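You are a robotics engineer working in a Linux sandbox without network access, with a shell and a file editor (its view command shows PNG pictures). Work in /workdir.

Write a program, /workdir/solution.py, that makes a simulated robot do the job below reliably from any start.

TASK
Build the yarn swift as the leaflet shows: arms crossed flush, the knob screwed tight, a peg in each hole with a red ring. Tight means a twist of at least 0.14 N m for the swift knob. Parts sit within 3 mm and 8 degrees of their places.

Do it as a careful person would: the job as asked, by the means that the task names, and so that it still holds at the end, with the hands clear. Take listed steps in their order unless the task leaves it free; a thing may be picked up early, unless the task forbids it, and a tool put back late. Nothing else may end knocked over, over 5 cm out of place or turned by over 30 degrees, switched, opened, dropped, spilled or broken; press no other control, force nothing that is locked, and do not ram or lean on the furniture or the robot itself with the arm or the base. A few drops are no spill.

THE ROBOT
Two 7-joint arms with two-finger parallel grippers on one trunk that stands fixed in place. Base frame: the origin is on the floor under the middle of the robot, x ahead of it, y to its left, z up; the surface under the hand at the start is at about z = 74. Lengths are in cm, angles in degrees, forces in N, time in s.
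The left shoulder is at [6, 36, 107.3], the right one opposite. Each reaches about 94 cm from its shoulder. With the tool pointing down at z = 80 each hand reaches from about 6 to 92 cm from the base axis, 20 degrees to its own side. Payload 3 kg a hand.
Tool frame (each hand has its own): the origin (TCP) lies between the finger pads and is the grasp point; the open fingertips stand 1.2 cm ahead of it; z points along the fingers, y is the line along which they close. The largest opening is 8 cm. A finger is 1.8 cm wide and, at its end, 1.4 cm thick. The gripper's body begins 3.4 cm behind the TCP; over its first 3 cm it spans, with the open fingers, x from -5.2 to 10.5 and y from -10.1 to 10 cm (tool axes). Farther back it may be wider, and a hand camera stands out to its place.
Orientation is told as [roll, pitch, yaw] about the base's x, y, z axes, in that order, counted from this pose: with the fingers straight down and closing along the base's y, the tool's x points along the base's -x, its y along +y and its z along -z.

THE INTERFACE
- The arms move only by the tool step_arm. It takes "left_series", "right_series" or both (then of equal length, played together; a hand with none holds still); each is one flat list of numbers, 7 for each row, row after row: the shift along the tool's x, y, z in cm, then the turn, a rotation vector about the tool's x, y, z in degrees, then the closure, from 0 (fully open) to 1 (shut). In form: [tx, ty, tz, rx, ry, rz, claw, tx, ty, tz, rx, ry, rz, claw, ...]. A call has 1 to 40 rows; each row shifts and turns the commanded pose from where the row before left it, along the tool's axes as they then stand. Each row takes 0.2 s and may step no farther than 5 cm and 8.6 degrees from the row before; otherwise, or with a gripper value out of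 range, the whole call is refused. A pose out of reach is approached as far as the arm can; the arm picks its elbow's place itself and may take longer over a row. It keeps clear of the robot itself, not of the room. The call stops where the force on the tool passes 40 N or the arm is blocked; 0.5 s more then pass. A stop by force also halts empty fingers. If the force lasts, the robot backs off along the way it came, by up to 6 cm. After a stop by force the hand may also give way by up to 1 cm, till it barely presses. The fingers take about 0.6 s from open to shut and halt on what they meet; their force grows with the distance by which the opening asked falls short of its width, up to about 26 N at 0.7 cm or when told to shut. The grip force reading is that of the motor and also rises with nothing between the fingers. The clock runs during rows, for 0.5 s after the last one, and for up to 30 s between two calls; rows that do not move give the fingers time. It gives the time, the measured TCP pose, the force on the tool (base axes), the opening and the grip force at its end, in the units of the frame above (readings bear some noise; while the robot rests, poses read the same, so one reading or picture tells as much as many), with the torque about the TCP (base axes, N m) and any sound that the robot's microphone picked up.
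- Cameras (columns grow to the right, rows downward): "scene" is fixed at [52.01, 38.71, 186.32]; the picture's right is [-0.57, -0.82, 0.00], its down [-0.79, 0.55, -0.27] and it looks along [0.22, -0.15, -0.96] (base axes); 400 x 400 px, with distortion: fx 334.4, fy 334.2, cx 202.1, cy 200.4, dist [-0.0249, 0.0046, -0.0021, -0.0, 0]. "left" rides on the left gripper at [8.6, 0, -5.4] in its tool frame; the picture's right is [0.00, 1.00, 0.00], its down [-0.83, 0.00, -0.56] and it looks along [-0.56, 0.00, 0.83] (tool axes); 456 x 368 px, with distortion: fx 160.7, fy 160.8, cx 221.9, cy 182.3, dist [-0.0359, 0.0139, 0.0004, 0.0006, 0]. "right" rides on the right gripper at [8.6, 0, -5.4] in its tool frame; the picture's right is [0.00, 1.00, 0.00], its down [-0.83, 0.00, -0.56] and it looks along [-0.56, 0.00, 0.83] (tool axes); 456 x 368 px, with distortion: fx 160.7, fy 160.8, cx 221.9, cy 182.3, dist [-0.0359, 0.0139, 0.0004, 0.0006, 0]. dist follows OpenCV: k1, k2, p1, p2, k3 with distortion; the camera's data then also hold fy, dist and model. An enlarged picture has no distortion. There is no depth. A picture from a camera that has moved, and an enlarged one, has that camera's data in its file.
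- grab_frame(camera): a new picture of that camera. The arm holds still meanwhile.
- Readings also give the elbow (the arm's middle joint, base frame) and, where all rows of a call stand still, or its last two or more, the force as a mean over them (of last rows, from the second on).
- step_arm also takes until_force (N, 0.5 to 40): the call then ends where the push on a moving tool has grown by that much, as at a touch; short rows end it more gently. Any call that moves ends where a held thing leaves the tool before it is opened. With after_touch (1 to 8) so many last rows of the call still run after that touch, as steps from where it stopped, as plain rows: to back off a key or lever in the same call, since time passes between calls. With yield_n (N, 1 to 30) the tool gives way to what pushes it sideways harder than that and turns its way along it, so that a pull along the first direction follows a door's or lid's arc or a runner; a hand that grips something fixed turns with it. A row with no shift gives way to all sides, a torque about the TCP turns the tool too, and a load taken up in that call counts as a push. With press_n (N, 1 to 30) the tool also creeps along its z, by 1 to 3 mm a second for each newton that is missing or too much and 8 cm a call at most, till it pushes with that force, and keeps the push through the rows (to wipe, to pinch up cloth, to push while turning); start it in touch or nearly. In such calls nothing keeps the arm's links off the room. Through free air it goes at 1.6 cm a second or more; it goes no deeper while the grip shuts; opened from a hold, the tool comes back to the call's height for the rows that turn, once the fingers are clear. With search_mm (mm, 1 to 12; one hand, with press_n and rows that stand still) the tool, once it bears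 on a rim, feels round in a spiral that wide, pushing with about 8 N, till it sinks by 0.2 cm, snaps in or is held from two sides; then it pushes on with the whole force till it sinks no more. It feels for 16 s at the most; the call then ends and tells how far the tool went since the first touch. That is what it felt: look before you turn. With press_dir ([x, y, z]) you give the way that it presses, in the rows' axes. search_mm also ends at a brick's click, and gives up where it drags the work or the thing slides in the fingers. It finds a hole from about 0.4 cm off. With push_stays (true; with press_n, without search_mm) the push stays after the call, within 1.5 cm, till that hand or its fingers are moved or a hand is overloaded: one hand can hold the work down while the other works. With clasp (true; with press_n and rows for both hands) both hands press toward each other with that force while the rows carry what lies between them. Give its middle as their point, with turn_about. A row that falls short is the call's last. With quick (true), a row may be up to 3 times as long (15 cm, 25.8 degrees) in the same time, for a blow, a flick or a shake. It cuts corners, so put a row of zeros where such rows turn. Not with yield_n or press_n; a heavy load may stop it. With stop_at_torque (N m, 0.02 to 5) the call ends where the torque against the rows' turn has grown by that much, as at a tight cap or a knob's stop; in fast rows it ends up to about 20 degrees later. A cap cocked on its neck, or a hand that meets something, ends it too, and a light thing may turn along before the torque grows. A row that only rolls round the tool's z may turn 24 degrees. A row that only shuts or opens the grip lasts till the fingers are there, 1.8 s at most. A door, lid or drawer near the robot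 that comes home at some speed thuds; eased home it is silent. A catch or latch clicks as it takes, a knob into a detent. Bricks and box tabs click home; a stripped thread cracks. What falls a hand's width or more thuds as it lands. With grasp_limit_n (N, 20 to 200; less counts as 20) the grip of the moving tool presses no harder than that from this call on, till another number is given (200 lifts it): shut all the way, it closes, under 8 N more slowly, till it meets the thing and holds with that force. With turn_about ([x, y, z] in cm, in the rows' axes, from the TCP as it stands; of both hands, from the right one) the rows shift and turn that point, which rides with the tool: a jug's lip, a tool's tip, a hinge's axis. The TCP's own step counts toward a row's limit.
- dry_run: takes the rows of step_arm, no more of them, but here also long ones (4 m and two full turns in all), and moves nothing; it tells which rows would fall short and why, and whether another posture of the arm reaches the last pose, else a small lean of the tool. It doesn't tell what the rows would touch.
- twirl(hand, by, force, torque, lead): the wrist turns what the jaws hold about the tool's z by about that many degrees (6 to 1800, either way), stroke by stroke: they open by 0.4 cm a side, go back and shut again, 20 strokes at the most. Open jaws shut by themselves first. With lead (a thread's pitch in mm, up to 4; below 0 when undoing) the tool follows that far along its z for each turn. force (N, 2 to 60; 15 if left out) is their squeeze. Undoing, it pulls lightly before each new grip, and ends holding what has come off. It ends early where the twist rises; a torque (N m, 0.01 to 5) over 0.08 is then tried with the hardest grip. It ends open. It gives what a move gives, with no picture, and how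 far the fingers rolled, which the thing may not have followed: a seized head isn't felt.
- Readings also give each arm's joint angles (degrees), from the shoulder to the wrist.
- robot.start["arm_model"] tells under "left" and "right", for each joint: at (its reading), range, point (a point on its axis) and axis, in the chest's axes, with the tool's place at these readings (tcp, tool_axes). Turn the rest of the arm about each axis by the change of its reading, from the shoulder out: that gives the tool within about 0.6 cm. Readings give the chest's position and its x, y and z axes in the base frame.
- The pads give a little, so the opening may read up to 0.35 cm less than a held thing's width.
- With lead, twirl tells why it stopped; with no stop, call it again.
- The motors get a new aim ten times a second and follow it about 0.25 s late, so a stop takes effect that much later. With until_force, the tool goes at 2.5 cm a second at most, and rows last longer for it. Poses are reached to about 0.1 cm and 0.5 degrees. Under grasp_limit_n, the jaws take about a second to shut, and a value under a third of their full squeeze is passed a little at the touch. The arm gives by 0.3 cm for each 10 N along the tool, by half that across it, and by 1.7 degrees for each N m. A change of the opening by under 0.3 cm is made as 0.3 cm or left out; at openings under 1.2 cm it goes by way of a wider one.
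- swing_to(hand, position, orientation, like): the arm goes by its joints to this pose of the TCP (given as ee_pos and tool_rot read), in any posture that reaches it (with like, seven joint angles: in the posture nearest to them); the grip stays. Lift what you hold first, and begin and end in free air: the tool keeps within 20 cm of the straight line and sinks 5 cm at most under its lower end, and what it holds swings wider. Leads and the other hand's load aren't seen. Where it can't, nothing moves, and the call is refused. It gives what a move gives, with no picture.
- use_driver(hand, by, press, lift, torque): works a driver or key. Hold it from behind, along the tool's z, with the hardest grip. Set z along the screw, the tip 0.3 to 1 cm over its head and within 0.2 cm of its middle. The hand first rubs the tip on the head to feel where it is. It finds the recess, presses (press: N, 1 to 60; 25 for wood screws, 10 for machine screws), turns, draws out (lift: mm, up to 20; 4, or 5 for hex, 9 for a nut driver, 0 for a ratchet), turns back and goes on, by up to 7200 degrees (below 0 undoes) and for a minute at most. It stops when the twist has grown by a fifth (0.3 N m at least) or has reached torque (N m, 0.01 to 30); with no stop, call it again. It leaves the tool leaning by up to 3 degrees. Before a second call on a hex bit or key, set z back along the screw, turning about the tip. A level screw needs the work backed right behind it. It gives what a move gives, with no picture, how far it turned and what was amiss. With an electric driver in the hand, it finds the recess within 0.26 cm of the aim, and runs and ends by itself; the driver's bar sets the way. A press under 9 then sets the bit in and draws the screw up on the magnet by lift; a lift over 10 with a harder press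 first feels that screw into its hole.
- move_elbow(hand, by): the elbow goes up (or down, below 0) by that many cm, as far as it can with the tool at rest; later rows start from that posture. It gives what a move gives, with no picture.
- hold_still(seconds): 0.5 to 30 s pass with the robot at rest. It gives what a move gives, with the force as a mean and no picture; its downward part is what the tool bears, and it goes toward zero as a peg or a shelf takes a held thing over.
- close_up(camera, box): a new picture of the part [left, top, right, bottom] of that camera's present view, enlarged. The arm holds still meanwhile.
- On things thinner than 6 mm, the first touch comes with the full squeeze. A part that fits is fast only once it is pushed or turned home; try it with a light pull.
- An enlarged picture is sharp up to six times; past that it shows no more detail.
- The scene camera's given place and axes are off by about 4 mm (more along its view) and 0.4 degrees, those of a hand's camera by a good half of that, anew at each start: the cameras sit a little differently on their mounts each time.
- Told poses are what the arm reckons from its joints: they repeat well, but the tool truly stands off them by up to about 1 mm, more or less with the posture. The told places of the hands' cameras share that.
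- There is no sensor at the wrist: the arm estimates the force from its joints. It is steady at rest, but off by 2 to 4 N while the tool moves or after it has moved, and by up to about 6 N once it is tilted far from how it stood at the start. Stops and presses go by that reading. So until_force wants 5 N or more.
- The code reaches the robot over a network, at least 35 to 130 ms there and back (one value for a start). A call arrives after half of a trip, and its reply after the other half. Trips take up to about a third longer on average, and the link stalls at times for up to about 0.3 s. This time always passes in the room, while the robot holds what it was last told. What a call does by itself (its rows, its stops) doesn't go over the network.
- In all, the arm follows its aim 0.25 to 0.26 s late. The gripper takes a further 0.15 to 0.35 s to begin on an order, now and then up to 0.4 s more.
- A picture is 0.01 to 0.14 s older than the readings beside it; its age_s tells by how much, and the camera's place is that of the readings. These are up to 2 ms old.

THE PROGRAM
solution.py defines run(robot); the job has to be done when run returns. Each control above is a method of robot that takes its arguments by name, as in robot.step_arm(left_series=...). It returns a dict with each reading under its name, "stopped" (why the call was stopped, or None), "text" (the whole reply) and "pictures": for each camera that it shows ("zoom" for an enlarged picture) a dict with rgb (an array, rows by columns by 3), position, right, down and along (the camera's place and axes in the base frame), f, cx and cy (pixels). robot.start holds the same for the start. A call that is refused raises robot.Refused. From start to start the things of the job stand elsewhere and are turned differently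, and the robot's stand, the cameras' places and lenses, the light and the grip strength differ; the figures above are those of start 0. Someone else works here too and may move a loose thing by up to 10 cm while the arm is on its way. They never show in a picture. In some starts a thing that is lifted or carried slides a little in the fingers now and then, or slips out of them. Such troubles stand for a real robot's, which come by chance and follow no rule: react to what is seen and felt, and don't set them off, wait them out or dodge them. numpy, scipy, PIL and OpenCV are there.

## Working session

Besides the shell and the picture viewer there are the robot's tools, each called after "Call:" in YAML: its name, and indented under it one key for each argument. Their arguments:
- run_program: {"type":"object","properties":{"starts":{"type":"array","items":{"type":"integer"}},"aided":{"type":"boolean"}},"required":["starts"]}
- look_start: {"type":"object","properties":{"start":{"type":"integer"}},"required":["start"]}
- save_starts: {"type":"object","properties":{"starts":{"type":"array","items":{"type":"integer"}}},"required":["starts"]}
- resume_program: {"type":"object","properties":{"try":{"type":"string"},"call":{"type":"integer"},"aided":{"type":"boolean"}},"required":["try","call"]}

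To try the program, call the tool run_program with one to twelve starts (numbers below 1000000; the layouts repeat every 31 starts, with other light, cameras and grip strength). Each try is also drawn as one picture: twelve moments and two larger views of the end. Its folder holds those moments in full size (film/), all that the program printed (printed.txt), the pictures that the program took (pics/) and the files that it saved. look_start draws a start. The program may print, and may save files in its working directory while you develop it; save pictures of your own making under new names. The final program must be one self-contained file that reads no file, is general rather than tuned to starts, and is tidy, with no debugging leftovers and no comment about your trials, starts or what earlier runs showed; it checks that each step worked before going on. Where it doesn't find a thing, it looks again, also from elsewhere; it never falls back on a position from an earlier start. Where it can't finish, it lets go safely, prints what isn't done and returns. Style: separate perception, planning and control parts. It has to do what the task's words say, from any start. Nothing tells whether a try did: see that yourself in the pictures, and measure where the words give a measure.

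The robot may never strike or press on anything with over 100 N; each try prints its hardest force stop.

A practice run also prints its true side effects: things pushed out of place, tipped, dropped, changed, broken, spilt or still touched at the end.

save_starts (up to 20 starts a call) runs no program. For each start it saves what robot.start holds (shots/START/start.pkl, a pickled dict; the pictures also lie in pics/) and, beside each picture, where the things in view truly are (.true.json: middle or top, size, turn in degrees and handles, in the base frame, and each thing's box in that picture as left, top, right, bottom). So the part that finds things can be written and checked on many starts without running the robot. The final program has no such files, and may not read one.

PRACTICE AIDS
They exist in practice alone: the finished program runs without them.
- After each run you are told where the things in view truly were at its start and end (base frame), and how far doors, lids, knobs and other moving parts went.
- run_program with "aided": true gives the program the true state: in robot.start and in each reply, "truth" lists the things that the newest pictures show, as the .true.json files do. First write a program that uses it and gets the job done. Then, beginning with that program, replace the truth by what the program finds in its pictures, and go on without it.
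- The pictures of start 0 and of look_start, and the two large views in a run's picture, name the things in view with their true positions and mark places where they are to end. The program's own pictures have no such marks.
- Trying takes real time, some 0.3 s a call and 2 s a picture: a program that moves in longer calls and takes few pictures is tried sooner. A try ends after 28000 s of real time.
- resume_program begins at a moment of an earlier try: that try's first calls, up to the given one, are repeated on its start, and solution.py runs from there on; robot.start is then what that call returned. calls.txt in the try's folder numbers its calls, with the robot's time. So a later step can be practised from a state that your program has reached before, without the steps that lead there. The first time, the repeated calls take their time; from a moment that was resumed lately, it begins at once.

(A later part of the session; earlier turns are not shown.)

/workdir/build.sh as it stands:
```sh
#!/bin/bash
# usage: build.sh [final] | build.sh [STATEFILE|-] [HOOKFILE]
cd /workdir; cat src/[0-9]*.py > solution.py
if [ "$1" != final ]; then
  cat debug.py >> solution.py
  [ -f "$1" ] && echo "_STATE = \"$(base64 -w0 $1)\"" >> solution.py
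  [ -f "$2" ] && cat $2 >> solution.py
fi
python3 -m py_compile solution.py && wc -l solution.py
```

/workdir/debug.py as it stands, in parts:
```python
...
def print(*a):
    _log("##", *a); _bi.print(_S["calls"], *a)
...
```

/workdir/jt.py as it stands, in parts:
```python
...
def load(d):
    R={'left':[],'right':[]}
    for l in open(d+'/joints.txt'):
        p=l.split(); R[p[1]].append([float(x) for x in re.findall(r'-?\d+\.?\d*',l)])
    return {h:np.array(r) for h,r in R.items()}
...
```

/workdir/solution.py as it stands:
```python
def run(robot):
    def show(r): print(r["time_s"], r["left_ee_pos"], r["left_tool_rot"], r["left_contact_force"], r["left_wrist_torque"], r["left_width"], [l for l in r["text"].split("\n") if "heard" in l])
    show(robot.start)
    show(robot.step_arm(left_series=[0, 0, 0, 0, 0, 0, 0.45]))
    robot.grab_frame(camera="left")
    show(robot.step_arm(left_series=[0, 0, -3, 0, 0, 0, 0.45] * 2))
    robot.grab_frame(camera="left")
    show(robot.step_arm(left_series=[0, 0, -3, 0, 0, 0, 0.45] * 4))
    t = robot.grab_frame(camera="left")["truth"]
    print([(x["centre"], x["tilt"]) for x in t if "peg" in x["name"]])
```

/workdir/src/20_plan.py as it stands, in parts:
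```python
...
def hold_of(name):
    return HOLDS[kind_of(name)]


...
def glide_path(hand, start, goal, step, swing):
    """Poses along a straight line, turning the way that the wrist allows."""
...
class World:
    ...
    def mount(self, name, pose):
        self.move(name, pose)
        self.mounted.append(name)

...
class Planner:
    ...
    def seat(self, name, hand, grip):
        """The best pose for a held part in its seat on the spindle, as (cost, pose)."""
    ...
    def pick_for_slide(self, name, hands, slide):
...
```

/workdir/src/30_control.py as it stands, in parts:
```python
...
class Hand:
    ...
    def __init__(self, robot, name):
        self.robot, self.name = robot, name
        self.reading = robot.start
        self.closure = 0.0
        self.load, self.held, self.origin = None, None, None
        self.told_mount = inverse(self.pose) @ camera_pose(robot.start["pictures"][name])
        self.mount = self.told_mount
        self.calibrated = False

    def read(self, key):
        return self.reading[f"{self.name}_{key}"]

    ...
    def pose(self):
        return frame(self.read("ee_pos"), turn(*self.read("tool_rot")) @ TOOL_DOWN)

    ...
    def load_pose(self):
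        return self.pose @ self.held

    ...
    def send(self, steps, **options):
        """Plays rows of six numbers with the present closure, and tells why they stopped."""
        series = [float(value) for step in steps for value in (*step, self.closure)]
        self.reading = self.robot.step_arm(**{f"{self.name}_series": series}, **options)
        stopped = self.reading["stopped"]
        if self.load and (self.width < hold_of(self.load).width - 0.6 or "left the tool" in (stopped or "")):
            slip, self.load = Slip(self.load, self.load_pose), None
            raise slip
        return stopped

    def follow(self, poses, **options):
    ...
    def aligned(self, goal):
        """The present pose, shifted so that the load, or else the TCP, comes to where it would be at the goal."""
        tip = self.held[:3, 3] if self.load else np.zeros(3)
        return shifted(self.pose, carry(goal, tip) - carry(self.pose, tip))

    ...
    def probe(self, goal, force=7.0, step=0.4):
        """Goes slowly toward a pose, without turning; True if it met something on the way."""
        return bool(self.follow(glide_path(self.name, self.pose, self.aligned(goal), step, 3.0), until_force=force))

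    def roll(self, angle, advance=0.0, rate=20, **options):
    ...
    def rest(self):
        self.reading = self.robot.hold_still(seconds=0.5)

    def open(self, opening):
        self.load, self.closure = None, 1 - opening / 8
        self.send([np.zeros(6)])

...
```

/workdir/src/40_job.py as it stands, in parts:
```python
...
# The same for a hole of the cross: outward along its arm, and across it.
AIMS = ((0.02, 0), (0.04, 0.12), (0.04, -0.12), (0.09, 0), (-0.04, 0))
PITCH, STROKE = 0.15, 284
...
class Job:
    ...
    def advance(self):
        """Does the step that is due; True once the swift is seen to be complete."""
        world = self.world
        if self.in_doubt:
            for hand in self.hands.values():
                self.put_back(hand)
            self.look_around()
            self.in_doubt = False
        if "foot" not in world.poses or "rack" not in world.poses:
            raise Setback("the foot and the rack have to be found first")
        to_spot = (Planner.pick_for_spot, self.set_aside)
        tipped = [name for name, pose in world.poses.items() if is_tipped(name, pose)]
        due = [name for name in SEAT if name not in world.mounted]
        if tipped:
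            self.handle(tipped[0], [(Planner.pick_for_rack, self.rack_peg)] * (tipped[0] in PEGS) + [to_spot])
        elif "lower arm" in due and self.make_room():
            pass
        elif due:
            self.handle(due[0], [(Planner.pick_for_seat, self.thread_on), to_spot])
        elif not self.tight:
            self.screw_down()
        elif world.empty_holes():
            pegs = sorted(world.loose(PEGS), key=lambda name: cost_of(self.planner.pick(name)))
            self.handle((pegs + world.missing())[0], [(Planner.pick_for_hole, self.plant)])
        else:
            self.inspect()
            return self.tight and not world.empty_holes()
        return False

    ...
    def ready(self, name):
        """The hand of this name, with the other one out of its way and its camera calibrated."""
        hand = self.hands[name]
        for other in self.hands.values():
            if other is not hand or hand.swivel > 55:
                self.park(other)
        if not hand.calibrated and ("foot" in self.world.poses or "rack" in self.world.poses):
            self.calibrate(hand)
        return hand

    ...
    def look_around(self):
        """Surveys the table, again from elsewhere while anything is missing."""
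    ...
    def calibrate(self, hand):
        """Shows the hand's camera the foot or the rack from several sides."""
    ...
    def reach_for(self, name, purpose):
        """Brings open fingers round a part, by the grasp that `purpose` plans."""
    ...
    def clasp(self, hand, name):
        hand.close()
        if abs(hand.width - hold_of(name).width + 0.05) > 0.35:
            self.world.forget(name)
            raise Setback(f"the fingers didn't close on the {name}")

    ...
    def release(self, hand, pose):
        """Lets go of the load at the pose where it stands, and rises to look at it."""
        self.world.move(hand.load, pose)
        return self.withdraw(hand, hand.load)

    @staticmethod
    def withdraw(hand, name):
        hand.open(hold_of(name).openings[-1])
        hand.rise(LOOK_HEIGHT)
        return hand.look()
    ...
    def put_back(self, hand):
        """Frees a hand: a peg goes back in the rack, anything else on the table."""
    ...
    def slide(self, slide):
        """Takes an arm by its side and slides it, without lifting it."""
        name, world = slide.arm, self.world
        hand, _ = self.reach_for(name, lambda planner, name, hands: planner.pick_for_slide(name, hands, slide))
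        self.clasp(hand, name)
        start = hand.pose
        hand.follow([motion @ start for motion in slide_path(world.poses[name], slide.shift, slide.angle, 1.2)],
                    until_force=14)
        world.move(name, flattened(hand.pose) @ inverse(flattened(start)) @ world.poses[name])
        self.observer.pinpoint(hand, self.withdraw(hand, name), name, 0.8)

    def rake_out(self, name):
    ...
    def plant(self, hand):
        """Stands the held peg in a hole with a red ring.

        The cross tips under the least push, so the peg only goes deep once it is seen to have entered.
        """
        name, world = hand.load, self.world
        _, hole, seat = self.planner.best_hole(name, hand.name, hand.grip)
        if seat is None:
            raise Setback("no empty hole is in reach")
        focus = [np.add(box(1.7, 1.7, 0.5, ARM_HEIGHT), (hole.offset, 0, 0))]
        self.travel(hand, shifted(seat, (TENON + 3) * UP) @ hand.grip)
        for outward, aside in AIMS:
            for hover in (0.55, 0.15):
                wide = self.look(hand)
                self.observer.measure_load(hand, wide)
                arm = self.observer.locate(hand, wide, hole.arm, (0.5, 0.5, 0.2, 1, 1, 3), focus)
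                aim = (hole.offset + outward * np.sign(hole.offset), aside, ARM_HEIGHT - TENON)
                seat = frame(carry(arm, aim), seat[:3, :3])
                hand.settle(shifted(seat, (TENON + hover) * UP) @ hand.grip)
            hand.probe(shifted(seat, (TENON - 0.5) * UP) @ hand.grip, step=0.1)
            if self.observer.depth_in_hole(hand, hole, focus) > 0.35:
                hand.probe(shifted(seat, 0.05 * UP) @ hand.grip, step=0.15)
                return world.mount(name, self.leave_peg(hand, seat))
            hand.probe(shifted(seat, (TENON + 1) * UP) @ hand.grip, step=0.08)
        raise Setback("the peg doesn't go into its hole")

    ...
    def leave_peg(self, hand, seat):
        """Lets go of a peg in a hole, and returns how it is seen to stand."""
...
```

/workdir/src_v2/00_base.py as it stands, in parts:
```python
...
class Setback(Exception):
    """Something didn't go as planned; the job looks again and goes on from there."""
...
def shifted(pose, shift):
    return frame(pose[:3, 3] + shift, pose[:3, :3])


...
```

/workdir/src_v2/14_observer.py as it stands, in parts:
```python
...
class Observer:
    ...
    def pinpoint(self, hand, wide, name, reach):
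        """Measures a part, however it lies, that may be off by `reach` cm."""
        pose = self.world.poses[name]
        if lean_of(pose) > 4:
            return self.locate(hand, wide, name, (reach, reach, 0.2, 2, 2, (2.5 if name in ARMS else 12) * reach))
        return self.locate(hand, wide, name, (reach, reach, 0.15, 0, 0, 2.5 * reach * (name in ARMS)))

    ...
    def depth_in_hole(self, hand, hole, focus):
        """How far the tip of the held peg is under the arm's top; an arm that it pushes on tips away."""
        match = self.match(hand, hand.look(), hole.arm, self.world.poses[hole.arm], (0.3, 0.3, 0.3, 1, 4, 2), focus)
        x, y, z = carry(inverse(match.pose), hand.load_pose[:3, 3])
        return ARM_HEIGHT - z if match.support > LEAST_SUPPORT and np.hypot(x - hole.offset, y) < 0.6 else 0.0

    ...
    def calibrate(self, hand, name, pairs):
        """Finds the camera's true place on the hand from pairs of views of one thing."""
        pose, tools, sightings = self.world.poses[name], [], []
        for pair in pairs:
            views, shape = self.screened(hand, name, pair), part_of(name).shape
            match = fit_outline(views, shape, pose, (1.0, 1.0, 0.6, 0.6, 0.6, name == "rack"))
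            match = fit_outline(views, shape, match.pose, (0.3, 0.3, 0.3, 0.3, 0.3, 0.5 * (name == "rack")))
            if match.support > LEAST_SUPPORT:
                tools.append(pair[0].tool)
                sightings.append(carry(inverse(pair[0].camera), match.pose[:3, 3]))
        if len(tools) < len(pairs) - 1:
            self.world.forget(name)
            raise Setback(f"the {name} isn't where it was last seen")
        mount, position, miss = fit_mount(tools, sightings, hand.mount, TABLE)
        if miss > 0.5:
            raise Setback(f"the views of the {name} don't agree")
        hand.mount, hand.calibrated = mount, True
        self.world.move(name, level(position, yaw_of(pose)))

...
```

```bash
cd /workdir && cat src/11_fit.py; cat t11.py; ls runs | tail -30; cat h4.py
```

```text
# =============================================================================
# Perception: pictures, outlines of the parts, and fitting one to the other
# =============================================================================

OPPONENT = np.array([[0.40, 0.45, 0.15], [1.0, -1.0, 0.0], [0.4, 0.4, -0.8]], np.float32)


def pierced(eye, points, boxes):
    """Which sight lines from `eye` to the points pass through one of the boxes."""
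    rays = points - eye
    rays = np.where(np.abs(rays) < 1e-9, 1e-9, rays)[..., None, :]
    a, b = (boxes[:, 0] - eye) / rays, (boxes[:, 1] - eye) / rays
    enter, leave = np.minimum(a, b).max(-1), np.maximum(a, b).min(-1)
    return ((enter < leave) & (enter < 1.0) & (leave > 0.0)).any(-1)


class View:
    """A picture with its camera and with the boxes that are known to hide things in it."""

    def __init__(self, picture, camera, tool=None, screens=()):
        self.rgb = np.asarray(picture["rgb"], np.float32)
        self.colour = cv2.GaussianBlur(self.rgb @ OPPONENT.T, (0, 0), 0.7)
        self.size = np.array(self.rgb.shape[1::-1])
        self.focal = np.array([picture["f"], picture.get("fy", picture["f"])])
        self.centre = np.array([picture["cx"], picture["cy"]])
        self.lens = np.array(picture.get("dist", np.zeros(5)), float)
        self.camera, self.tool, self.screens = camera, tool, list(screens)

    @property
    def eye(self):
        return self.camera[:3, 3]

    def behind(self, screens):
        """The same view, with further things that hide part of it."""
        view = copy.copy(self)
        view.screens = self.screens + list(screens)
        return view

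    def project(self, points, camera=None):
        local = carry(inverse(self.camera if camera is None else camera), points)
        depth = np.maximum(local[..., 2], 1e-3)
        x, y = np.clip(local[..., 0] / depth, -3, 3), np.clip(local[..., 1] / depth, -3, 3)
        k1, k2, p1, p2, k3 = self.lens
        r2 = x * x + y * y
        gain = 1 + r2 * (k1 + r2 * (k2 + r2 * k3))
        bent = np.stack([x * gain + 2 * p1 * x * y + p2 * (r2 + 2 * x * x),
                         y * gain + 2 * p2 * x * y + p1 * (r2 + 2 * y * y)], -1)
        return bent * self.focal + self.centre

    def unscreened(self, points):
        clear = np.ones(points.shape[:-1], bool)
        for pose, boxes in self.screens:
            back = inverse(pose)
            clear &= ~pierced(carry(back, self.eye), carry(back, points), boxes)
        return clear

    def sees(self, points):
        pixels = self.project(points)
        return ((pixels > 3) & (pixels < self.size - 4)).all(-1) & self.unscreened(points)

    @staticmethod
    def sample(image, pixels):
        """Bilinear samples of an image at an array of pixels."""
        flat = pixels.reshape(-1, 2).astype(np.float32)
        rows = -(-len(flat) // 1000)
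        grid = np.resize(flat, (rows, 1000, 2))
        values = cv2.remap(image, grid, None, cv2.INTER_LINEAR, borderMode=cv2.BORDER_REPLICATE)
        return values.reshape((rows * 1000,) + image.shape[2:])[:len(flat)].reshape(
            pixels.shape[:-1] + image.shape[2:])


def circle(radius, centre, spacing):
    """Points and tangents round a level circle."""
    count = int(np.clip(2 * np.pi * radius / spacing, 24, 96))
    angles = np.arange(count) * 2 * np.pi / count
    outward = np.stack([np.cos(angles), np.sin(angles), 0 * angles], -1)
    return np.asarray(centre) + radius * outward, np.cross(UP, outward)


def line(start, end, spacing):
    """Points and tangents along a straight edge."""
    start, end = np.asarray(start, float), np.asarray(end, float)
    length = np.linalg.norm(end - start)
    count = max(int(round(length / spacing)), 1)
    shares = (np.arange(count)[:, None] + 0.5) / count
    return start + shares * (end - start), np.tile((end - start) / length, (count, 1))


def joined(pieces):
    return np.vstack([p[0] for p in pieces]), np.vstack([p[1] for p in pieces])


class Turned:
    """A round part, given by its profile (radius, height) from the bottom to the top.

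    `creases` are the corners of the profile that show as lines on the part, and
    `marks` are further circles on faces that look up.
    """

    def __init__(self, profile, creases=(), marks=(), spacing=0.15):
        self.profile = np.array(profile, float)
        self.creases, self.marks, self.spacing = creases, marks, spacing

    def radius_at(self, heights):
        radii, levels = self.profile.T
        return np.interp(heights, levels + 1e-6 * np.arange(len(levels)), radii, left=0, right=0)

    def outline(self, eye):
        steps = np.diff(self.profile, axis=0)
        normals = np.stack([steps[:, 1], -steps[:, 0]], -1) / np.hypot(*steps.T)[:, None]
        pieces = [circle(r, (0, 0, z), self.spacing) for r, z in self.marks if eye[2] > z]
        for (r, z), (dr, dz), (nr, nz) in zip(self.profile, steps, normals):
            cosine = (r - nz * (eye[2] - z) / nr) / np.hypot(*eye[:2]) if nr > 1e-6 else 2.0
            if abs(cosine) < 1:
                for side in (-1, 1):
                    out = heading(azimuth(eye) + side * np.degrees(np.arccos(cosine)))
                    pieces.append(line(r * out + z * UP, (r + dr) * out + (z + dz) * UP, self.spacing))
        for index in range(1, len(self.profile) - 1):
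            r, z = self.profile[index]
            points, tangents = circle(r, (0, 0, z), self.spacing)
            outward = np.cross(tangents, UP)
            below, above = (((nr * outward + nz * UP) * (eye - points)).sum(-1) > 0
                            for nr, nz in normals[index - 1:index + 1])
            shown = (below != above) | (below & above & (index in self.creases))
            pieces.append((points[shown], tangents[shown]))
        points, tangents = joined(pieces)
        rays = (eye - points) / np.linalg.norm(eye - points, axis=-1, keepdims=True)
        walk = points[:, None] + np.geomspace(0.06, 9.0, 28)[:, None] * rays[:, None]
        covered = (np.hypot(walk[..., 0], walk[..., 1]) < self.radius_at(walk[..., 2]) - 0.02).any(-1)
        return points[~covered], tangents[~covered]


class Blocks:
    """A part made of boxes, with its edges and the circles on the faces that look up."""

    def __init__(self, boxes, edges, marks):
        self.boxes = np.array(boxes, float)
        self.points, self.tangents = joined([line(a, b, 0.3) for a, b in edges]
                                            + [circle(r, at, 0.25) for r, at in marks])

    def outline(self, eye):
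        shown = ~pierced(eye, self.points, self.boxes + np.array([[0.01], [-0.01]]))
        return self.points[shown], self.tangents[shown]


Edges = namedtuple("Edges", "view points pixels normals offsets weights")
Match = namedtuple("Match", "pose support count edges")


def trace_edges(view, shape, pose, reach):
    """The strongest steps of colour across a shape's outline, up to `reach` cm beside it."""
    points, tangents = shape.outline(carry(inverse(pose), view.eye))
    seen = view.sees(carry(pose, points))
    points, tangents = points[seen], tangents[seen]
    if len(points) < 6:
        return None
    placed = carry(pose, points)
    pixels = view.project(placed)
    along = view.project(carry(pose, points + 0.01 * tangents)) - pixels
    along /= np.maximum(np.linalg.norm(along, axis=-1, keepdims=True), 1e-9)
    normals = along[:, ::-1] * [-1, 1]
    scale = view.focal[0] / np.median(np.linalg.norm(placed - view.eye, axis=-1))
    span = int(np.clip(reach * scale, 5, 70)) + 2
    across = pixels[:, None] + np.arange(-span, span + 1)[:, None] * normals[:, None]
    strip = np.mean([view.sample(view.colour, across + k * along[:, None]) for k in (-1.5, 0, 1.5)], 0)
    slope = np.linalg.norm(strip[:, 2:] - strip[:, :-2], axis=-1)
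    before, here, after = slope[:, :-2], slope[:, 1:-1], slope[:, 2:]
    grain = np.clip(np.percentile(slope, 25), 0.8, 3.0)
    peaks = np.where((here >= before) & (here > after), here, 0.0)
    best = np.argsort(-peaks, axis=1)[:, :6]
    fine = 0.5 * (before - after) / np.minimum(before - 2 * here + after, -1e-6)
    height = np.take_along_axis(peaks, best, 1)
    offsets = best - (span - 2) + np.clip(np.take_along_axis(fine, best, 1), -0.5, 0.5)
    clear = height ** 4 / (height ** 4 + (3.5 * grain) ** 4)
    weights = clear * (0.5 + 0.5 * height / np.maximum(height[:, :1], 1e-6))
    return Edges(view, points, pixels, normals, offsets, weights)


def edge_slopes(edges, pose, spread, pivot):
    """How far each point moves across the outline for each change in `spread`."""
    columns = []
    for change in np.diag(spread)[spread > 0]:
        moved = edges.view.project(carry(pose @ pivot @ nudge(0.01 * change) @ inverse(pivot), edges.points))
        columns.append(100 * ((moved - edges.pixels) * edges.normals).sum(-1))
    return np.stack(columns, -1)


def best_change(slopes, offsets, weights, start, guesses):
    """The change, in units of the spread, that lays most of the outline on edges."""
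    freedom = slopes.shape[1]

    def agreement(changes, width):
        misses = offsets - (changes @ slopes.T)[..., None]
        return weights * np.exp(-0.5 * (misses / width) ** 2)

    def improved(changes, widths):
        for width in widths:
            votes = agreement(changes, width)
            trust = votes.max(-1) / width ** 2
            aims = offsets[np.arange(len(offsets)), votes.argmax(-1)]
            normal = (slopes.T * trust[:, None]) @ slopes + 4 * np.eye(freedom)
            changes = np.linalg.solve(normal, ((trust * aims) @ slopes - 4 * start)[..., None])[..., 0]
        return changes

    changes = np.zeros((1, freedom))
    if guesses:
        tries = np.vstack([changes, np.random.default_rng(0).uniform(-1, 1, (guesses, freedom))])
        width = max(np.sqrt((slopes ** 2).sum(-1).mean()) / 6, 2.0)
        tries = tries[np.argsort(-agreement(tries, width).max(-1).sum(-1))[:24]]
        changes = np.vstack([changes, improved(tries, np.geomspace(width, 2.0, 5))])
    changes = improved(changes, np.geomspace(2.0, 0.8, 5))
    merit = agreement(changes, 1.0).max(-1).sum(-1) - 2 * ((changes + start) ** 2).sum(-1)
    return changes[np.argmax(merit)]


def fit_outline(views, shape, pose, spread, pivot=np.eye(4)):
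    """Moves a shape from `pose` till its outline lies on the edges in the views.

    `spread` tells how far it may be off along and about the axes of `pivot`, a frame
    on the shape.  The support of the match is the share of the outline that found an edge.
    """
    spread = np.array(spread, float)
    free = spread > 0
    gone = np.zeros(free.sum())
    for share, guesses in ((1.0, 500), (0.4, 200), (0.1, 0), (0.1, 0), (0.0, 0)):
        reach = share * (1.3 * spread[:3].max() + 0.1 * spread[3:].max())
        found = [e for e in (trace_edges(v, shape, pose, reach) for v in views) if e]
        if not found:
            return Match(pose, 0.0, 0, [])
        offsets, weights = np.vstack([e.offsets for e in found]), np.vstack([e.weights for e in found])
        if share:
            scale = share if guesses else 1.0
            slopes = np.vstack([edge_slopes(e, pose, spread * scale, pivot) for e in found])
            step = best_change(slopes, offsets, weights, gone * scale, guesses) * scale
            change = np.zeros(6)
            change[free] = step * spread[free]
            pose, gone = rigid(pose @ pivot @ nudge(change) @ inverse(pivot)), gone + step
    hits = ((np.abs(offsets) < 1.5) & (weights > 0.4)).any(-1)
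    return Match(pose, float(hits.mean()) * (len(hits) > 40), len(hits), found)


def fit_mount(tools, sightings, mount, height):
    """The camera's place on the hand, from where it saw one point of known height at several poses of the tool.

    Returns that place, the point, and the largest miss.
    """
    def placed(values):
        return np.array([carry(tool @ mount @ nudge(values), seen) for tool, seen in zip(tools, sightings)])

    def misses(values):
        points = placed(values[:6])
        return np.r_[(points - (*values[6:], height)).ravel() / 0.07, values[:6] / (0.25, 0.25, 0.45, 0.25, 0.25, 0.25)]

    values = least_squares(misses, np.r_[np.zeros(6), placed(np.zeros(6)).mean(0)[:2]], loss="soft_l1").x
    point = np.r_[values[6:], height]
    return mount @ nudge(values[:6]), point, np.linalg.norm(placed(values[:6]) - point, axis=-1).max()
from t6 import *
import time
class FakeHand:
    def __init__(s,n): s.name=n; s.load=None; s.closure=0
    @property
    def grip(s): return inverse(s.held)
class Fake(Job):
    def __init__(s,dd):
        s.world=World(); s.world.__dict__.update(copy.deepcopy(dd)); s.world.redness={a:np.array([0,1.,0]) for a in ARMS}
        s.planner=Planner(s.world); s.hands={n:FakeHand(n) for n in HANDS}; s.tight=False; s.in_doubt=False; s.o=[]; s.t=time.time()
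    def say(s,x): s.o.append(x+('(%.0fs)'%(time.time()-s.t) if time.time()-s.t>3 else '')); s.t=time.time()
    def fetch(s,name,purpose):
        g=purpose(s.planner,name,HANDS); h=s.hands[g.hand]; h.load=name; h.origin=s.world.take(name); h.held=inverse(g.grip); h.pose=g.pose@g.grip
        s.say('%s:%s t%.0f c%.1f'%(name[:5],g.hand[0],np.degrees(np.arctan2(g.grip[0,2],-g.grip[2,2])),g.cost)); return h
    def carry_to(s,h,pose,up):
        if pose is None: raise Setback('no place')
        r=s.planner.route(h.name,shifted(h.pose,2.5*UP),shifted(pose,up*UP)@h.grip,3,(h.load,h.held))
        if r is None: s.say('NOROUTE!!!')
        h.pose=pose@h.grip
    def lay_at(s,h,pose):
        s.carry_to(h,pose,3)
        if lean_of(pose)>1 and lean_of(pose)<24: pose=level(np.r_[pose[:2,3],TABLE])
        s.say('LAY %s l%.0f'%(middle_of(h.load,pose)[:2].round(),lean_of(pose))); s.world.move(h.load,pose); h.load=None
    def thread_on(s,h):
        _,p=s.planner.seat(h.load,h.name,h.grip); s.carry_to(h,p,SPINDLE_TOP-SEAT[h.load]+2.5); s.world.mount(h.load,p); h.load=None
    def screw_down(s): s.tight=True
    def plant(s,h):
        _,hole,p=s.planner.best_hole(h.load,h.name,h.grip); s.carry_to(h,p,4.5); s.world.mount(h.load,p); h.load=None
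    def rack_peg(s,h):
        _,p=s.planner.rack_place(h.load,h.name,h.grip); s.carry_to(h,p,4); s.world.move(h.load,p); s.say('RACKED'); h.load=None
    def inspect(s,name=None): pass
    def slide(s,sl):
        s.say('SLIDE %s %s %.0f'%(sl.arm[:3],sl.shift[:2].round(),sl.angle)); s.world.move(sl.arm,slide_path(s.world.poses[sl.arm],sl.shift,sl.angle,50.)[-1]@s.world.poses[sl.arm])
    def push(s,h,name,exits):
        p=s.planner.push(name,exits,h.load,h.name,h.grip)
        if p.start is None: s.say('NOPUSH'); return False
        s.say('PUSH %s l%.0f'%(p.shift[:2].round(),lean_of(p.start))); s.carry_to(h,p.start,4); h.pose=shifted(h.pose,p.shift+2*UP)
        q=shifted(s.world.poses[name],0.85*p.shift); s.world.move(name,q)
        m=middle_of(name,q)
        if gap(m,s.world.axis)>BASE_RADIUS and lowest(q,part_of(name).boxes)>1: s.world.move(name,shifted(q,-BASE_TOP*UP+2*(m-s.world.axis)*[1,1,0]/8))
        return True
    def go(s,n=24):
        try:
            for i in range(n):
                if s.advance(): return True
            s.say('LOOP!!!')
        except Setback as e: s.say('SETBACK!!! %s'%e)
        return False
if __name__=='__main__':
  for k,dd in enumerate(pickle.load(open('worlds.pkl','rb'))):
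    if len(sys.argv)>1 and str(k) not in sys.argv[1:]: continue
    t=time.time(); J=Fake(dd); J.go(); print(k,' | '.join(J.o),'%.0fs'%(time.time()-t),flush=True)
026_start133
027_start2
028_start2
029_start1
029_start11
029_start2
029_start4
030_start4
031_start4
032_start4
033_start4
034_start4
035_start4
036_start155
036_start156
036_start157
036_start158
036_start159
036_start160
036_start161
036_start162
036_start163
036_start164
036_start165
036_start166
037_start164
038_start164
039_start164
040_start164
041_start164
def _pegs(job):
    r = job.robot.grab_frame(camera="scene")
    return " ".join("%s%.0f/%.1f" % (t["name"][6:7] if "peg" in t["name"] else t["name"][:1], t["tilt"], t["centre"][2]) + ("" if "peg" in t["name"] else "y%.0f" % t["yaw"]) for t in r["truth"] if any(k in t["name"] for k in ("peg", "lower", "foot")))
def _hook(job):
    world = job.world; name = "lower arm"
    for k in range(6):
        slide = Slide(name, 0 * UP, -90 if k % 2 == 0 else 90)
        hand, _ = job.reach_for(name, lambda planner, name, hands: planner.pick_for_slide(name, ["left"], slide))
        def show(tag):
            _log("ZZ", tag, hand.read("ee_pos"), hand.read("tool_rot"), hand.read("contact_force"), hand.read("wrist_torque"), hand.width, _pegs(job))
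        hand.rest(); show("before")
        job.clasp(hand, name); show("closed")
        start = hand.pose
        hand.follow([motion @ start for motion in slide_path(world.poses[name], slide.shift, slide.angle, 1.2)], until_force=14); show("slid  ")
        world.move(name, flattened(hand.pose) @ inverse(flattened(start)) @ world.poses[name])
        hand.rest(); show("rested")
        hand.open(4.4); show("opened")
        hand.rise(LOOK_HEIGHT); show("risen ")
        job.observer.pinpoint(hand, hand.look(), name, 0.8)
    return True
_HOOK = _hook
```

```bash
cd /workdir && grep -h SOUND runs/03[6-9]*/log.txt runs/04*/log.txt | head -8; grep -h "heard" -r runs/036_start16[13]/calls.txt | head -3; cp -r src src_v3; python3 - <<'EOF'
import re
def sub(path, old, new):
    s = open(path).read(); assert s.count(old) == 1, (path, old, s.count(old)); open(path, "w").write(s.replace(old, new))
C, J = "src/30_control.py", "src/40_job.py"
sub(C, '''        return bool(self.follow(glide_path(self.name, self.pose, self.aligned(goal), step, 3.0), until_force=force))
''', '''        shift = self.aligned(goal)[:3, 3] - self.pose[:3, 3]
        count = max(round(np.linalg.norm(shift) / step), 1)
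        return bool(self.follow([shifted(self.pose, shift * (k + 1) / count) for k in range(count)], until_force=force))
''')
sub(J, '''        """Takes an arm by its side and slides it, without lifting it."""
        name, world = slide.arm, self.world
        hand, _ = self.reach_for(name, lambda planner, name, hands: planner.pick_for_slide(name, hands, slide))
        self.clasp(hand, name)
        start = hand.pose
''', '''        """Moves an arm without lifting it.  Open fingers turn the cross, as a grip could jolt its pegs out."""
        name, world = slide.arm, self.world
        hand, _ = self.reach_for(name, lambda planner, name, hands: planner.pick_for_slide(name, hands, slide))
        if name not in world.mounted or slide.shift.any():
            self.clasp(hand, name)
        start = hand.pose
''')
sub(J, '''        self.observer.pinpoint(hand, self.withdraw(hand, name), name, 0.8)
''', '''        self.observer.pinpoint(hand, self.withdraw(hand, hold_of(name).openings[-1] + 0.5), name, 2.0)
''')
sub(J, '''        return self.withdraw(hand, hand.load)

    @staticmethod
    def withdraw(hand, name):
        hand.open(hold_of(name).openings[-1])
''', '''        return self.withdraw(hand, hold_of(hand.load).openings[-1])

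    @staticmethod
    def withdraw(hand, opening):
        hand.open(opening)
''')
sub(J, "AIMS = ((0.02, 0), (0.04, 0.12), (0.04, -0.12), (0.09, 0), (-0.04, 0))", "AIMS = ((0.02, 0), (-0.04, 0.1), (0.08, -0.1), (-0.08, -0.05), (0.12, 0.05))")
sub(J, '''            for hover in (0.55, 0.15):''', '''            for hover in (0.6, 0.22):''')
sub(J, '''            hand.probe(shifted(seat, (TENON - 0.5) * UP) @ hand.grip, step=0.1)
            if self.observer.depth_in_hole(hand, hole, focus) > 0.35:
                hand.probe(shifted(seat, 0.05 * UP) @ hand.grip, step=0.15)
                return world.mount(name, self.leave_peg(hand, seat))
            hand.probe(shifted(seat, (TENON + 1) * UP) @ hand.grip, step=0.08)
''', '''            hand.probe(shifted(seat, (TENON - 0.45) * UP) @ hand.grip, step=0.23)
            if self.observer.depth_in_hole(hand, hole, focus) > 0.33:
                hand.probe(shifted(hand.pose, (seat[2, 3] + 0.18 - hand.load_pose[2, 3]) * UP), step=0.23)
                return world.mount(name, self.leave_peg(hand, seat))
            hand.probe(shifted(seat, (TENON + 1) * UP) @ hand.grip, step=0.1)
''')
EOF
```

```text
[ 450  514.4]    SOUND heard: thud
[ 667  811.8]    SOUND heard: thud
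[ 601  709.2]    SOUND heard: thud, thud, thud
[ 605  714.2]    SOUND heard: thud
[ 583  635.0]    SOUND heard: thud
[ 584  636.2]    SOUND heard: thud, thud, thud
[ 451  537.0]    SOUND heard: thud
[ 452  538.6]    SOUND heard: thudgrep: runs/04*/log.txt: No such file or directory
```

```bash
cd /workdir && cat > ed.py <<'EOF'
B, F, PT, S, O, P, C, J = ("src/%s.py" % n for n in ("00_base", "11_fit", "12_parts", "13_survey", "14_observer", "20_plan", "30_control", "40_job"))
def sub(path, old, new):
    s = open(path).read(); assert s.count(old) == 1, (path, old, s.count(old)); open(path, "w").write(s.replace(old, new))
EOF
python3 - <<'EOF'
from ed import *
sub(C, '''        self.calibrated = False

''', '''        self.calibrations_left = 3
        self.heard_thud = False

''')
sub(C, '''        stopped = self.reading["stopped"]
''', '''        self.heard_thud |= "thud" in self.reading["text"]
        stopped = self.reading["stopped"]
''')
sub(C, '''        self.reading = self.robot.hold_still(seconds=0.5)
''', '''        self.reading = self.robot.hold_still(seconds=0.5)
        self.heard_thud |= "thud" in self.reading["text"]
''')
sub(O, '''        hand.mount, hand.calibrated = mount, True
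''', '''        hand.mount, hand.calibrations_left = mount, 0
''')
sub(J, '''        if not hand.calibrated and ("foot" in self.world.poses or "rack" in self.world.poses):
            self.calibrate(hand)
''', '''        if hand.calibrations_left and ("foot" in self.world.poses or "rack" in self.world.poses):
            hand.calibrations_left -= 1
            self.calibrate(hand)
''')
sub(J, '''        if self.in_doubt:
            for hand in self.hands.values():
                self.put_back(hand)
            self.look_around()
            self.in_doubt = False
        if "foot" not in world.poses or "rack" not in world.poses:
            raise Setback("the foot and the rack have to be found first")
''', '''        if self.in_doubt or any(hand.heard_thud for hand in self.hands.values()):
            self.in_doubt = True
            for hand in self.hands.values():
                self.put_back(hand)
            self.look_around()
            self.in_doubt = self.hands["left"].heard_thud = self.hands["right"].heard_thud = False
        if "foot" not in world.poses or "rack" not in world.poses:
            raise Setback("the foot and the rack have to be found first")
        for name in HANDS:
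            if self.hands[name].calibrations_left:
                self.ready(name)
''')
EOF
grep -n calibrated src/*.py debug.py t*.py h*.py | head; grep -m3 "thud\|text" runs/036_start161/calls.txt; sed -n 1,3p runs/036_start161/calls.txt | cut -c1-200; python3 -c "
import pickle,glob
d=pickle.load(open(sorted(glob.glob('shots/*/start.pkl'))[0],'rb')); print(d['text'][:1500])"
```

```text
src/40_job.py:143:        """The hand of this name, with the other one out of its way and its camera calibrated."""
1 2.4 s step_arm
2 3.4 s hold_still
3 3.4 s grab_frame
time_s: 0.0
left_ee_pos: [58.07, 32.66, 105.57]
left_tool_rot: [0.0, 0.0, 0.0]
left_contact_force: [0.0, 0.0, 0.0]
left_wrist_torque: [0.0, 0.0, 0.0]
left_width: 8.0
left_gripper_force: 0.1
left_joint angles: [2.4, -3.5, 1.2, 125.0, 0.1, 58.4, 3.6]
left_elbow: [12.31, 35.61, 139.3]
right_ee_pos: [63.38, -20.8, 104.26]
right_tool_rot: [-0.1, 0.0, 0.0]
right_contact_force: [0.0, 0.0, 0.0]
right_wrist_torque: [0.0, 0.0, 0.0]
right_width: 8.0
right_gripper_force: 0.1
right_joint angles: [10.7, 9.3, 4.4, 110.9, -1.0, 59.8, 15.5]
right_elbow: [18.91, -32.89, 137.19]
chest position: [-0.01, -0.01, 107.3]
chest axes: [[1.0, -0.0004, 0.0], [0.0004, 1.0, 0.0], [0.0, 0.0, 1.0]]
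```

```bash
cd /workdir && grep -n "##\|SOUND\|identify\|take_stock\|reach_for\|rack_peg\|set_aside" runs/036_start159/log.txt | sed -n '12,50p' | cut -c1-330
```

```text
71:[ 235  330.1] reach_for lower arm
75:[ 250  348.4]    -> reach_for left open 5.6 cost 1.8 tool [75.35, 34.15, 75.45] [0.1, 0.0, -4.2]
85:[ 268  369.5] reach_for upper arm
89:[ 283  384.8]    -> reach_for left open 5.6 cost 4.0 tool [80.21, 49.2, 75.49] [0.1, -0.4, -14.8]
102:[ 304  411.8] reach_for knob
106:[ 321  432.8]    -> reach_for right open 5.4 cost 1.5 tool [64.47, -24.79, 76.06] [-0.1, 0.1, 10.6]
142:[ 488  622.8] reach_for peg 4
146:[ 505  637.6]    -> reach_for right open 3.4 cost 3.2 tool [76.04, -6.09, 82.67] [0.6, -0.2, 38.2]
158:[ 533  659.3] reach_for peg 3
162:[ 551  676.4]    -> reach_for right open 3.4 cost 5.3 tool [76.12, -10.84, 82.81] [0.0, -4.1, 42.0]
175:[ 580  702.9] reach_for lower arm
179:[ 595  724.1]    -> reach_for left open 4.4 cost 1.5 tool [51.21, 9.12, 80.46] [0.0, 0.1, 7.1]
184:[ 602  734.2] reach_for peg 2
187:[ 620  754.3]    -> reach_for right open 3.4 cost 2.9 tool [76.02, -15.92, 82.59] [0.1, 0.0, 38.7]
200:[ 647  776.3] reach_for lower arm
204:[ 662  794.5]    -> reach_for right open 4.4 cost 1.8 tool [55.41, 18.36, 80.43] [0.4, 0.3, -53.6]
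206:[ 667  811.8]    SOUND heard: thud
210:[ 670  812.9] reach_for peg 1
213:[ 687  828.4]    -> reach_for right open 3.4 cost 2.8 tool [76.11, -21.04, 82.75] [-0.2, 0.0, 12.1]
234:[ 737  875.0] ## setback: a peg has left its hole
248:[ 767  911.1]    i107 identify peg 2 True hint [75.  8. 74.] y-230.0 l0.0 -> [72.05 13.26 74.8 ] y-56.8 l89.7 mid [74.97  8.81 74.82] sup 0.99 skein peg[75.0, 8.9, 74.8] y33.0 t90 skein peg[38.5, 17.8, 0.8] y46.0 t90 skein peg[56.0, 2.7, 76.0] y-176.0 t105 skein peg[65.2, -1.1, 84.9] y-87.0 t0
250:[ 783  932.4]    i108 identify peg 3 False hint [56.  4. 74.] y70.0 l0.0 -> [56.  4. 74.] y70.0 l0.0 mid [56.    4.   79.33] sup 0.18 skein peg[75.0, 8.9, 74.8] y33.0 t90 skein peg[38.5, 17.8, 0.8] y46.0 t90 skein peg[56.0, 2.7, 76.0] y-176.0 t105 skein peg[65.2, -1.1, 84.9] y-87.0 t0
253:[ 797  951.7]    i109 identify peg 3 False hint [ 70. -15.  74.] y10.0 l0.0 -> [ 70. -15.  74.] y10.0 l0.0 mid [ 70.   -15.    79.33] sup 0.07 skein peg[75.0, 8.9, 74.8] y33.0 t90 skein peg[38.5, 17.8, 0.8] y46.0 t90 skein peg[56.0, 2.7, 76.0] y-176.0 t105 skein peg[65.2, -1.1, 84.9] y-87.0 t0
256:[ 814  975.4]    i110 identify peg 3 False hint [75. -8. 74.] y-260.0 l0.0 -> [75. -8. 74.] y-260.0 l0.0 mid [75.   -8.   79.33] sup 0.06 skein peg[75.0, 8.9, 74.8] y33.0 t90 skein peg[38.5, 17.8, 0.8] y46.0 t90 skein peg[56.0, 2.7, 76.0] y-176.0 t105 skein peg[65.2, -1.1, 84.9] y-87.0 t0
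258:[ 830 1001.9]    i111 identify peg 4 True hint [56.  4. 74.] y70.0 l0.0 -> [59.18  6.75 77.33] y-126.5 l104.7 mid [56.05  2.66 75.98] sup 0.98 skein peg[75.0, 8.9, 74.8] y33.0 t90 skein peg[38.5, 17.8, 0.8] y46.0 t90 skein peg[56.0, 2.7, 76.0] y-176.0 t105 skein peg[65.2, -1.1, 84.9] y-87.0 t0
259:[ 830 1001.9]    -> take_stock missing ['peg 3'] rack [ 76.  -13.5  74. ] foot [61.6 10.3 74. ] ring [61.6 10.2 78. ] lower arm [61.7 10.3 79. ] upper arm [61.7 10.2 79. ] knob [61.6 10.2 81.2] peg 1 [65.2 -1.2 79.5] peg 2 [72.1 13.3 74.8] peg 4 [59.2  6.7 77.3]
263:[ 853 1044.1]    i113 identify peg 3 False hint [ 79.5 -10.5  74. ] y90.0 l0.0 -> [ 79.5 -10.5  74. ] y90.0 l0.0 mid [ 79.5  -10.5   79.33] sup 0.11 skein peg[75.0, 8.9, 74.8] y33.0 t90 skein peg[38.5, 17.8, 0.8] y46.0 t90 skein peg[56.0, 2.7, 76.0] y-176.0 t105 skein peg[65.2, -1.1, 84.9] y-87.0 t0
266:[ 870 1069.5]    i114 identify peg 3 False hint [74.  -8.5 74. ] y-190.0 l0.0 -> [74.  -8.5 74. ] y-190.0 l0.0 mid [74.   -8.5  79.33] sup 0.10 skein peg[75.0, 8.9, 74.8] y33.0 t90 skein peg[38.5, 17.8, 0.8] y46.0 t90 skein peg[56.0, 2.7, 76.0] y-176.0 t105 skein peg[65.2, -1.1, 84.9] y-87.0 t0
269:[ 883 1082.3]    i115 identify peg 3 False hint [68.  -3.5 74. ] y-250.0 l0.0 -> [68.  -3.5 74. ] y-250.0 l0.0 mid [68.   -3.5  79.33] sup 0.09 skein peg[75.0, 8.9, 74.8] y33.0 t90 skein peg[38.5, 17.8, 0.8] y46.0 t90 skein peg[56.0, 2.7, 76.0] y-176.0 t105 skein peg[65.2, -1.1, 84.9] y-87.0 t0
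270:[ 883 1082.3]    -> take_stock missing ['peg 3'] rack [ 76.  -13.5  74. ] foot [61.6 10.3 74. ] ring [61.6 10.2 78. ] lower arm [61.7 10.3 79. ] upper arm [61.7 10.2 79. ] knob [61.6 10.2 81.2] peg 1 [65.2 -1.2 79.5] peg 2 [72.1 13.3 74.8] peg 4 [59.2  6.7 77.3]
276:[ 914 1126.7]    i117 identify peg 3 False hint [53.  -0.5 74. ] y50.0 l0.0 -> [53.  -0.5 74. ] y50.0 l0.0 mid [53.   -0.5  79.33] sup 0.20 skein peg[75.0, 8.9, 74.8] y33.0 t90 skein peg[38.5, 17.8, 0.8] y46.0 t90 skein peg[56.0, 2.7, 76.0] y-176.0 t105 skein peg[65.2, -1.1, 84.9] y-87.0 t0
279:[ 930 1152.3]    i118 identify peg 3 False hint [59.5 18.5 74. ] y-260.0 l0.0 -> [59.5 18.5 74. ] y-260.0 l0.0 mid [59.5  18.5  79.33] sup 0.17 skein peg[75.0, 8.9, 74.8] y33.0 t90 skein peg[38.5, 17.8, 0.8] y46.0 t90 skein peg[56.0, 2.7, 76.0] y-176.0 t105 skein peg[65.2, -1.1, 84.9] y-87.0 t0
281:[ 944 1172.1]    i119 identify peg 3 False hint [53.  7. 74.] y30.0 l0.0 -> [53.  7. 74.] y30.0 l0.0 mid [53.    7.   79.33] sup 0.13 skein peg[75.0, 8.9, 74.8] y33.0 t90 skein peg[38.5, 17.8, 0.8] y46.0 t90 skein peg[56.0, 2.7, 76.0] y-176.0 t105 skein peg[65.2, -1.1, 84.9] y-87.0 t0
282:[ 944 1172.1]    -> take_stock missing ['peg 3'] rack [ 76.  -13.5  74. ] foot [61.6 10.3 74. ] ring [61.6 10.2 78. ] lower arm [61.7 10.3 79. ] upper arm [61.7 10.2 79. ] knob [61.6 10.2 81.2] peg 1 [65.2 -1.2 79.5] peg 2 [72.1 13.3 74.8] peg 4 [59.2  6.7 77.3]
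287:[ 972 1213.3]    i121 identify peg 3 False hint [ 59.5 -48.5  74. ] y-200.0 l0.0 -> [ 59.5 -48.5  74. ] y-200.0 l0.0 mid [ 59.5  -48.5   79.33] sup 0.12 skein peg[75.0, 8.9, 74.8] y33.0 t90 skein peg[38.5, 17.8, 0.8] y46.0 t90 skein peg[56.0, 2.7, 76.0] y-176.0 t105 skein peg[65.2, -1.1, 84.9] y-87.0 t0
290:[ 985 1234.0]    i122 identify peg 3 False hint [ 77.  -19.5  74. ] y70.0 l0.0 -> [ 77.  -19.5  74. ] y70.0 l0.0 mid [ 77.   -19.5   79.33] sup 0.08 skein peg[75.0, 8.9, 74.8] y33.0 t90 skein peg[38.5, 17.8, 0.8] y46.0 t90 skein peg[56.0, 2.7, 76.0] y-176.0 t105 skein peg[65.2, -1.1, 84.9] y-87.0 t0
293:[ 998 1252.7]    i123 identify peg 3 False hint [ 74.5 -19.   74. ] y-260.0 l0.0 -> [ 74.5 -19.   74. ] y-260.0 l0.0 mid [ 74.5  -19.    79.33] sup 0.06 skein peg[75.0, 8.9, 74.8] y33.0 t90 skein peg[38.5, 17.8, 0.8] y46.0 t90 skein peg[56.0, 2.7, 76.0] y-176.0 t105 skein peg[65.2, -1.1, 84.9] y-87.0 t0
294:[ 998 1252.7]    -> take_stock missing ['peg 3'] rack [ 76.  -13.5  74. ] foot [61.6 10.3 74. ] ring [61.6 10.2 78. ] lower arm [61.7 10.3 79. ] upper arm [61.7 10.2 79. ] knob [61.6 10.2 81.2] peg 1 [65.2 -1.2 79.5] peg 2 [72.1 13.3 74.8] peg 4 [59.2  6.7 77.3]
299:[1032 1298.9]    i125 identify peg 3 False hint [65.5  0.5 74. ] y-250.0 l0.0 -> [65.5  0.5 74. ] y-250.0 l0.0 mid [65.5   0.5  79.33] sup 0.08 skein peg[75.0, 8.9, 74.8] y33.0 t90 skein peg[38.5, 17.8, 0.8] y46.0 t90 skein peg[56.0, 2.7, 76.0] y-176.0 t105 skein peg[65.2, -1.1, 84.9] y-87.0 t0
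```

```bash
cd /workdir && awk -F'[][]' '{split($2,a," "); if (a[1]>1032) print}' runs/036_start159/log.txt | grep -v "identify\|examine\|take_stock\|survey" | head -24 | cut -c1-200; ./build.sh
```

```text
[1050 1326.5]    -> square_up left
[1065 1344.8] handle peg 2
[1065 1344.8] rake_out peg 2
[1065 1344.8]    slow exits 4 s
[1065 1344.8] reach_for peg 1
[1072 1367.4]    f128 l peg 1 sup 0.75 n487 [65.13 -1.2  79.43] y-0.0 l0.6 d [-0.03 -0.03 -0.04] [0. 0. 0.]
[1080 1374.9]    f129 l peg 1 sup 0.82 n384 [65.18 -1.22 79.4 ] y-0.0 l0.6 d [ 0.05 -0.01 -0.03] [0. 0. 0.]
[1082 1376.8]    -> reach_for left open 3.4 cost 6.4 tool [65.22, -1.28, 87.61] [0.3, 0.7, -31.9]
[1083 1378.0]    -> close width 1.30
[1084 1379.7]    slow exits 4 s
[1084 1379.7] push left:peg 1 peg 2
[1091 1389.2]    f130 l held peg 1 sup 0.90 n340 [76.51  3.21 78.32] y-21.3 l1.2 d [ 0.07 -0.04  0.02] [-0.02 -0.94 -0.  ]
[1093 1389.2]    f131 l peg 2 sup 0.99 n454 [72.01 13.25 74.86] y-56.4 l90.7 d [-0.06 -0.05 -0.01] [-0.39  0.98  0.  ]
[1103 1401.3]    f132 l peg 2 sup 0.74 n223 [71.03 16.2  74.93] y-54.7 l91.0 d [-0.07 -0.54  1.03] [-1.71  0.25 -0.03]
[1103 1401.3]    slow exits 3 s
[1103 1401.3] push left:peg 1 peg 2
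[1108 1410.7]    f133 l held peg 1 sup 0.90 n344 [75.6   6.48 78.35] y-109.4 l15.0 d [0.07 0.04 0.01] [ 0.04 -0.14 -0.  ]
[1110 1410.7]    f134 l peg 2 sup 0.62 n293 [71.29 15.95 75.04] y-55.5 l91.1 d [-0.12  0.06  0.36] [0.81 0.07 0.01]
[1110 1410.7] ## setback: the peg 2 isn't where it was last seen
[1110 1410.7] advance
[1110 1410.7] put_back left:peg 1
[1110 1410.7] set_aside left:peg 1
[1110 1410.7] ## setback: there is no place for the peg 1
[1110 1410.7] advance
2519 solution.py
```

```bash
cd /workdir && grep -n -m2 -B6 "no clear way" runs/036_start164/log.txt | cut -c1-220; grep -n -m1 -B5 "no clear way" runs/036_start156/log.txt | cut -c1-220; ls runs/036_start164/state*
```

```text
244-[ 753  955.9]    f099 r peg 3 sup 0.96 n483 [54.03  0.68 74.87] y-52.6 l89.5 d [-0.04  0.02 -0.  ] [-0.03 -0.28 -0.  ]
245-[ 761  963.9]    f100 r peg 3 sup 0.95 n480 [54.11  0.65 74.88] y-52.7 l89.8 d [-0.02  0.04  0.08] [ 0.01  0.23 -0.  ]
246-[ 763  966.0]    -> reach_for right open 3.4 cost 3.0 tool [58.95, -5.75, 75.58] [0.0, 0.1, 127.7]
247-[ 764  967.3]    -> close width 1.19
248-[ 765  969.1] rack_peg right:peg 3
249-[ 769  973.5]    f101 r rack sup 0.93 n490 [ 75.87 -18.46  74.07] y89.9 l0.0 d [ 0.03 -0.01  0.07] [0.   0.   0.09]
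250:[ 769  973.5] ## setback: the right hand has no clear way
251-[ 769  973.5] advance
252-[ 769  973.5] put_back left:None
253-[ 769  973.5] put_back right:peg 3
254-[ 769  973.5] rack_peg right:peg 3
255-[ 772  975.5]    f102 r rack sup 0.93 n490 [ 75.87 -18.46  74.07] y89.9 l0.0 d [ 0. -0.  0.] [ 0.  0. -0.]
256:[ 772  975.5] ## setback: the right hand has no clear way
216-[ 661  746.3]    f094 r peg 4 sup 0.96 n477 [62.58 -6.12 74.82] y-75.5 l89.7 d [-0.   -0.02  0.05] [-0.01  0.16 -0.  ]
217-[ 663  748.3]    -> reach_for right open 3.4 cost 3.0 tool [64.64, -13.87, 75.5] [0.1, -0.1, 104.5]
218-[ 664  749.5]    -> close width 1.20
219-[ 665  751.3] rack_peg right:peg 4
220-[ 669  755.5]    f095 r rack sup 0.85 n490 [ 76.01 -28.56  74.04] y-269.8 l0.0 d [ 0.01 -0.04  0.04] [0.   0.   0.02]
221:[ 669  755.5] ## setback: the right hand has no clear way
runs/036_start164/state0.z
runs/036_start164/state103.z
runs/036_start164/state120.z
runs/036_start164/state139.z
runs/036_start164/state182.z
runs/036_start164/state194.z
runs/036_start164/state319.z
runs/036_start164/state338.z
runs/036_start164/state363.z
runs/036_start164/state386.z
runs/036_start164/state407.z
runs/036_start164/state433.z
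runs/036_start164/state455.z
runs/036_start164/state475.z
runs/036_start164/state501.z
runs/036_start164/state523.z
runs/036_start164/state54.z
runs/036_start164/state544.z
runs/036_start164/state570.z
runs/036_start164/state588.z
runs/036_start164/state69.z
runs/036_start164/state765.z
runs/036_start164/state769.z
runs/036_start164/state772.z
runs/036_start164/state775.z
runs/036_start164/state778.z
runs/036_start164/state781.z
runs/036_start164/state784.z
runs/036_start164/state787.z
runs/036_start164/state790.z
runs/036_start164/state793.z
runs/036_start164/state796.z
runs/036_start164/state799.z
runs/036_start164/state802.z
runs/036_start164/state806.z
runs/036_start164/state87.z
```

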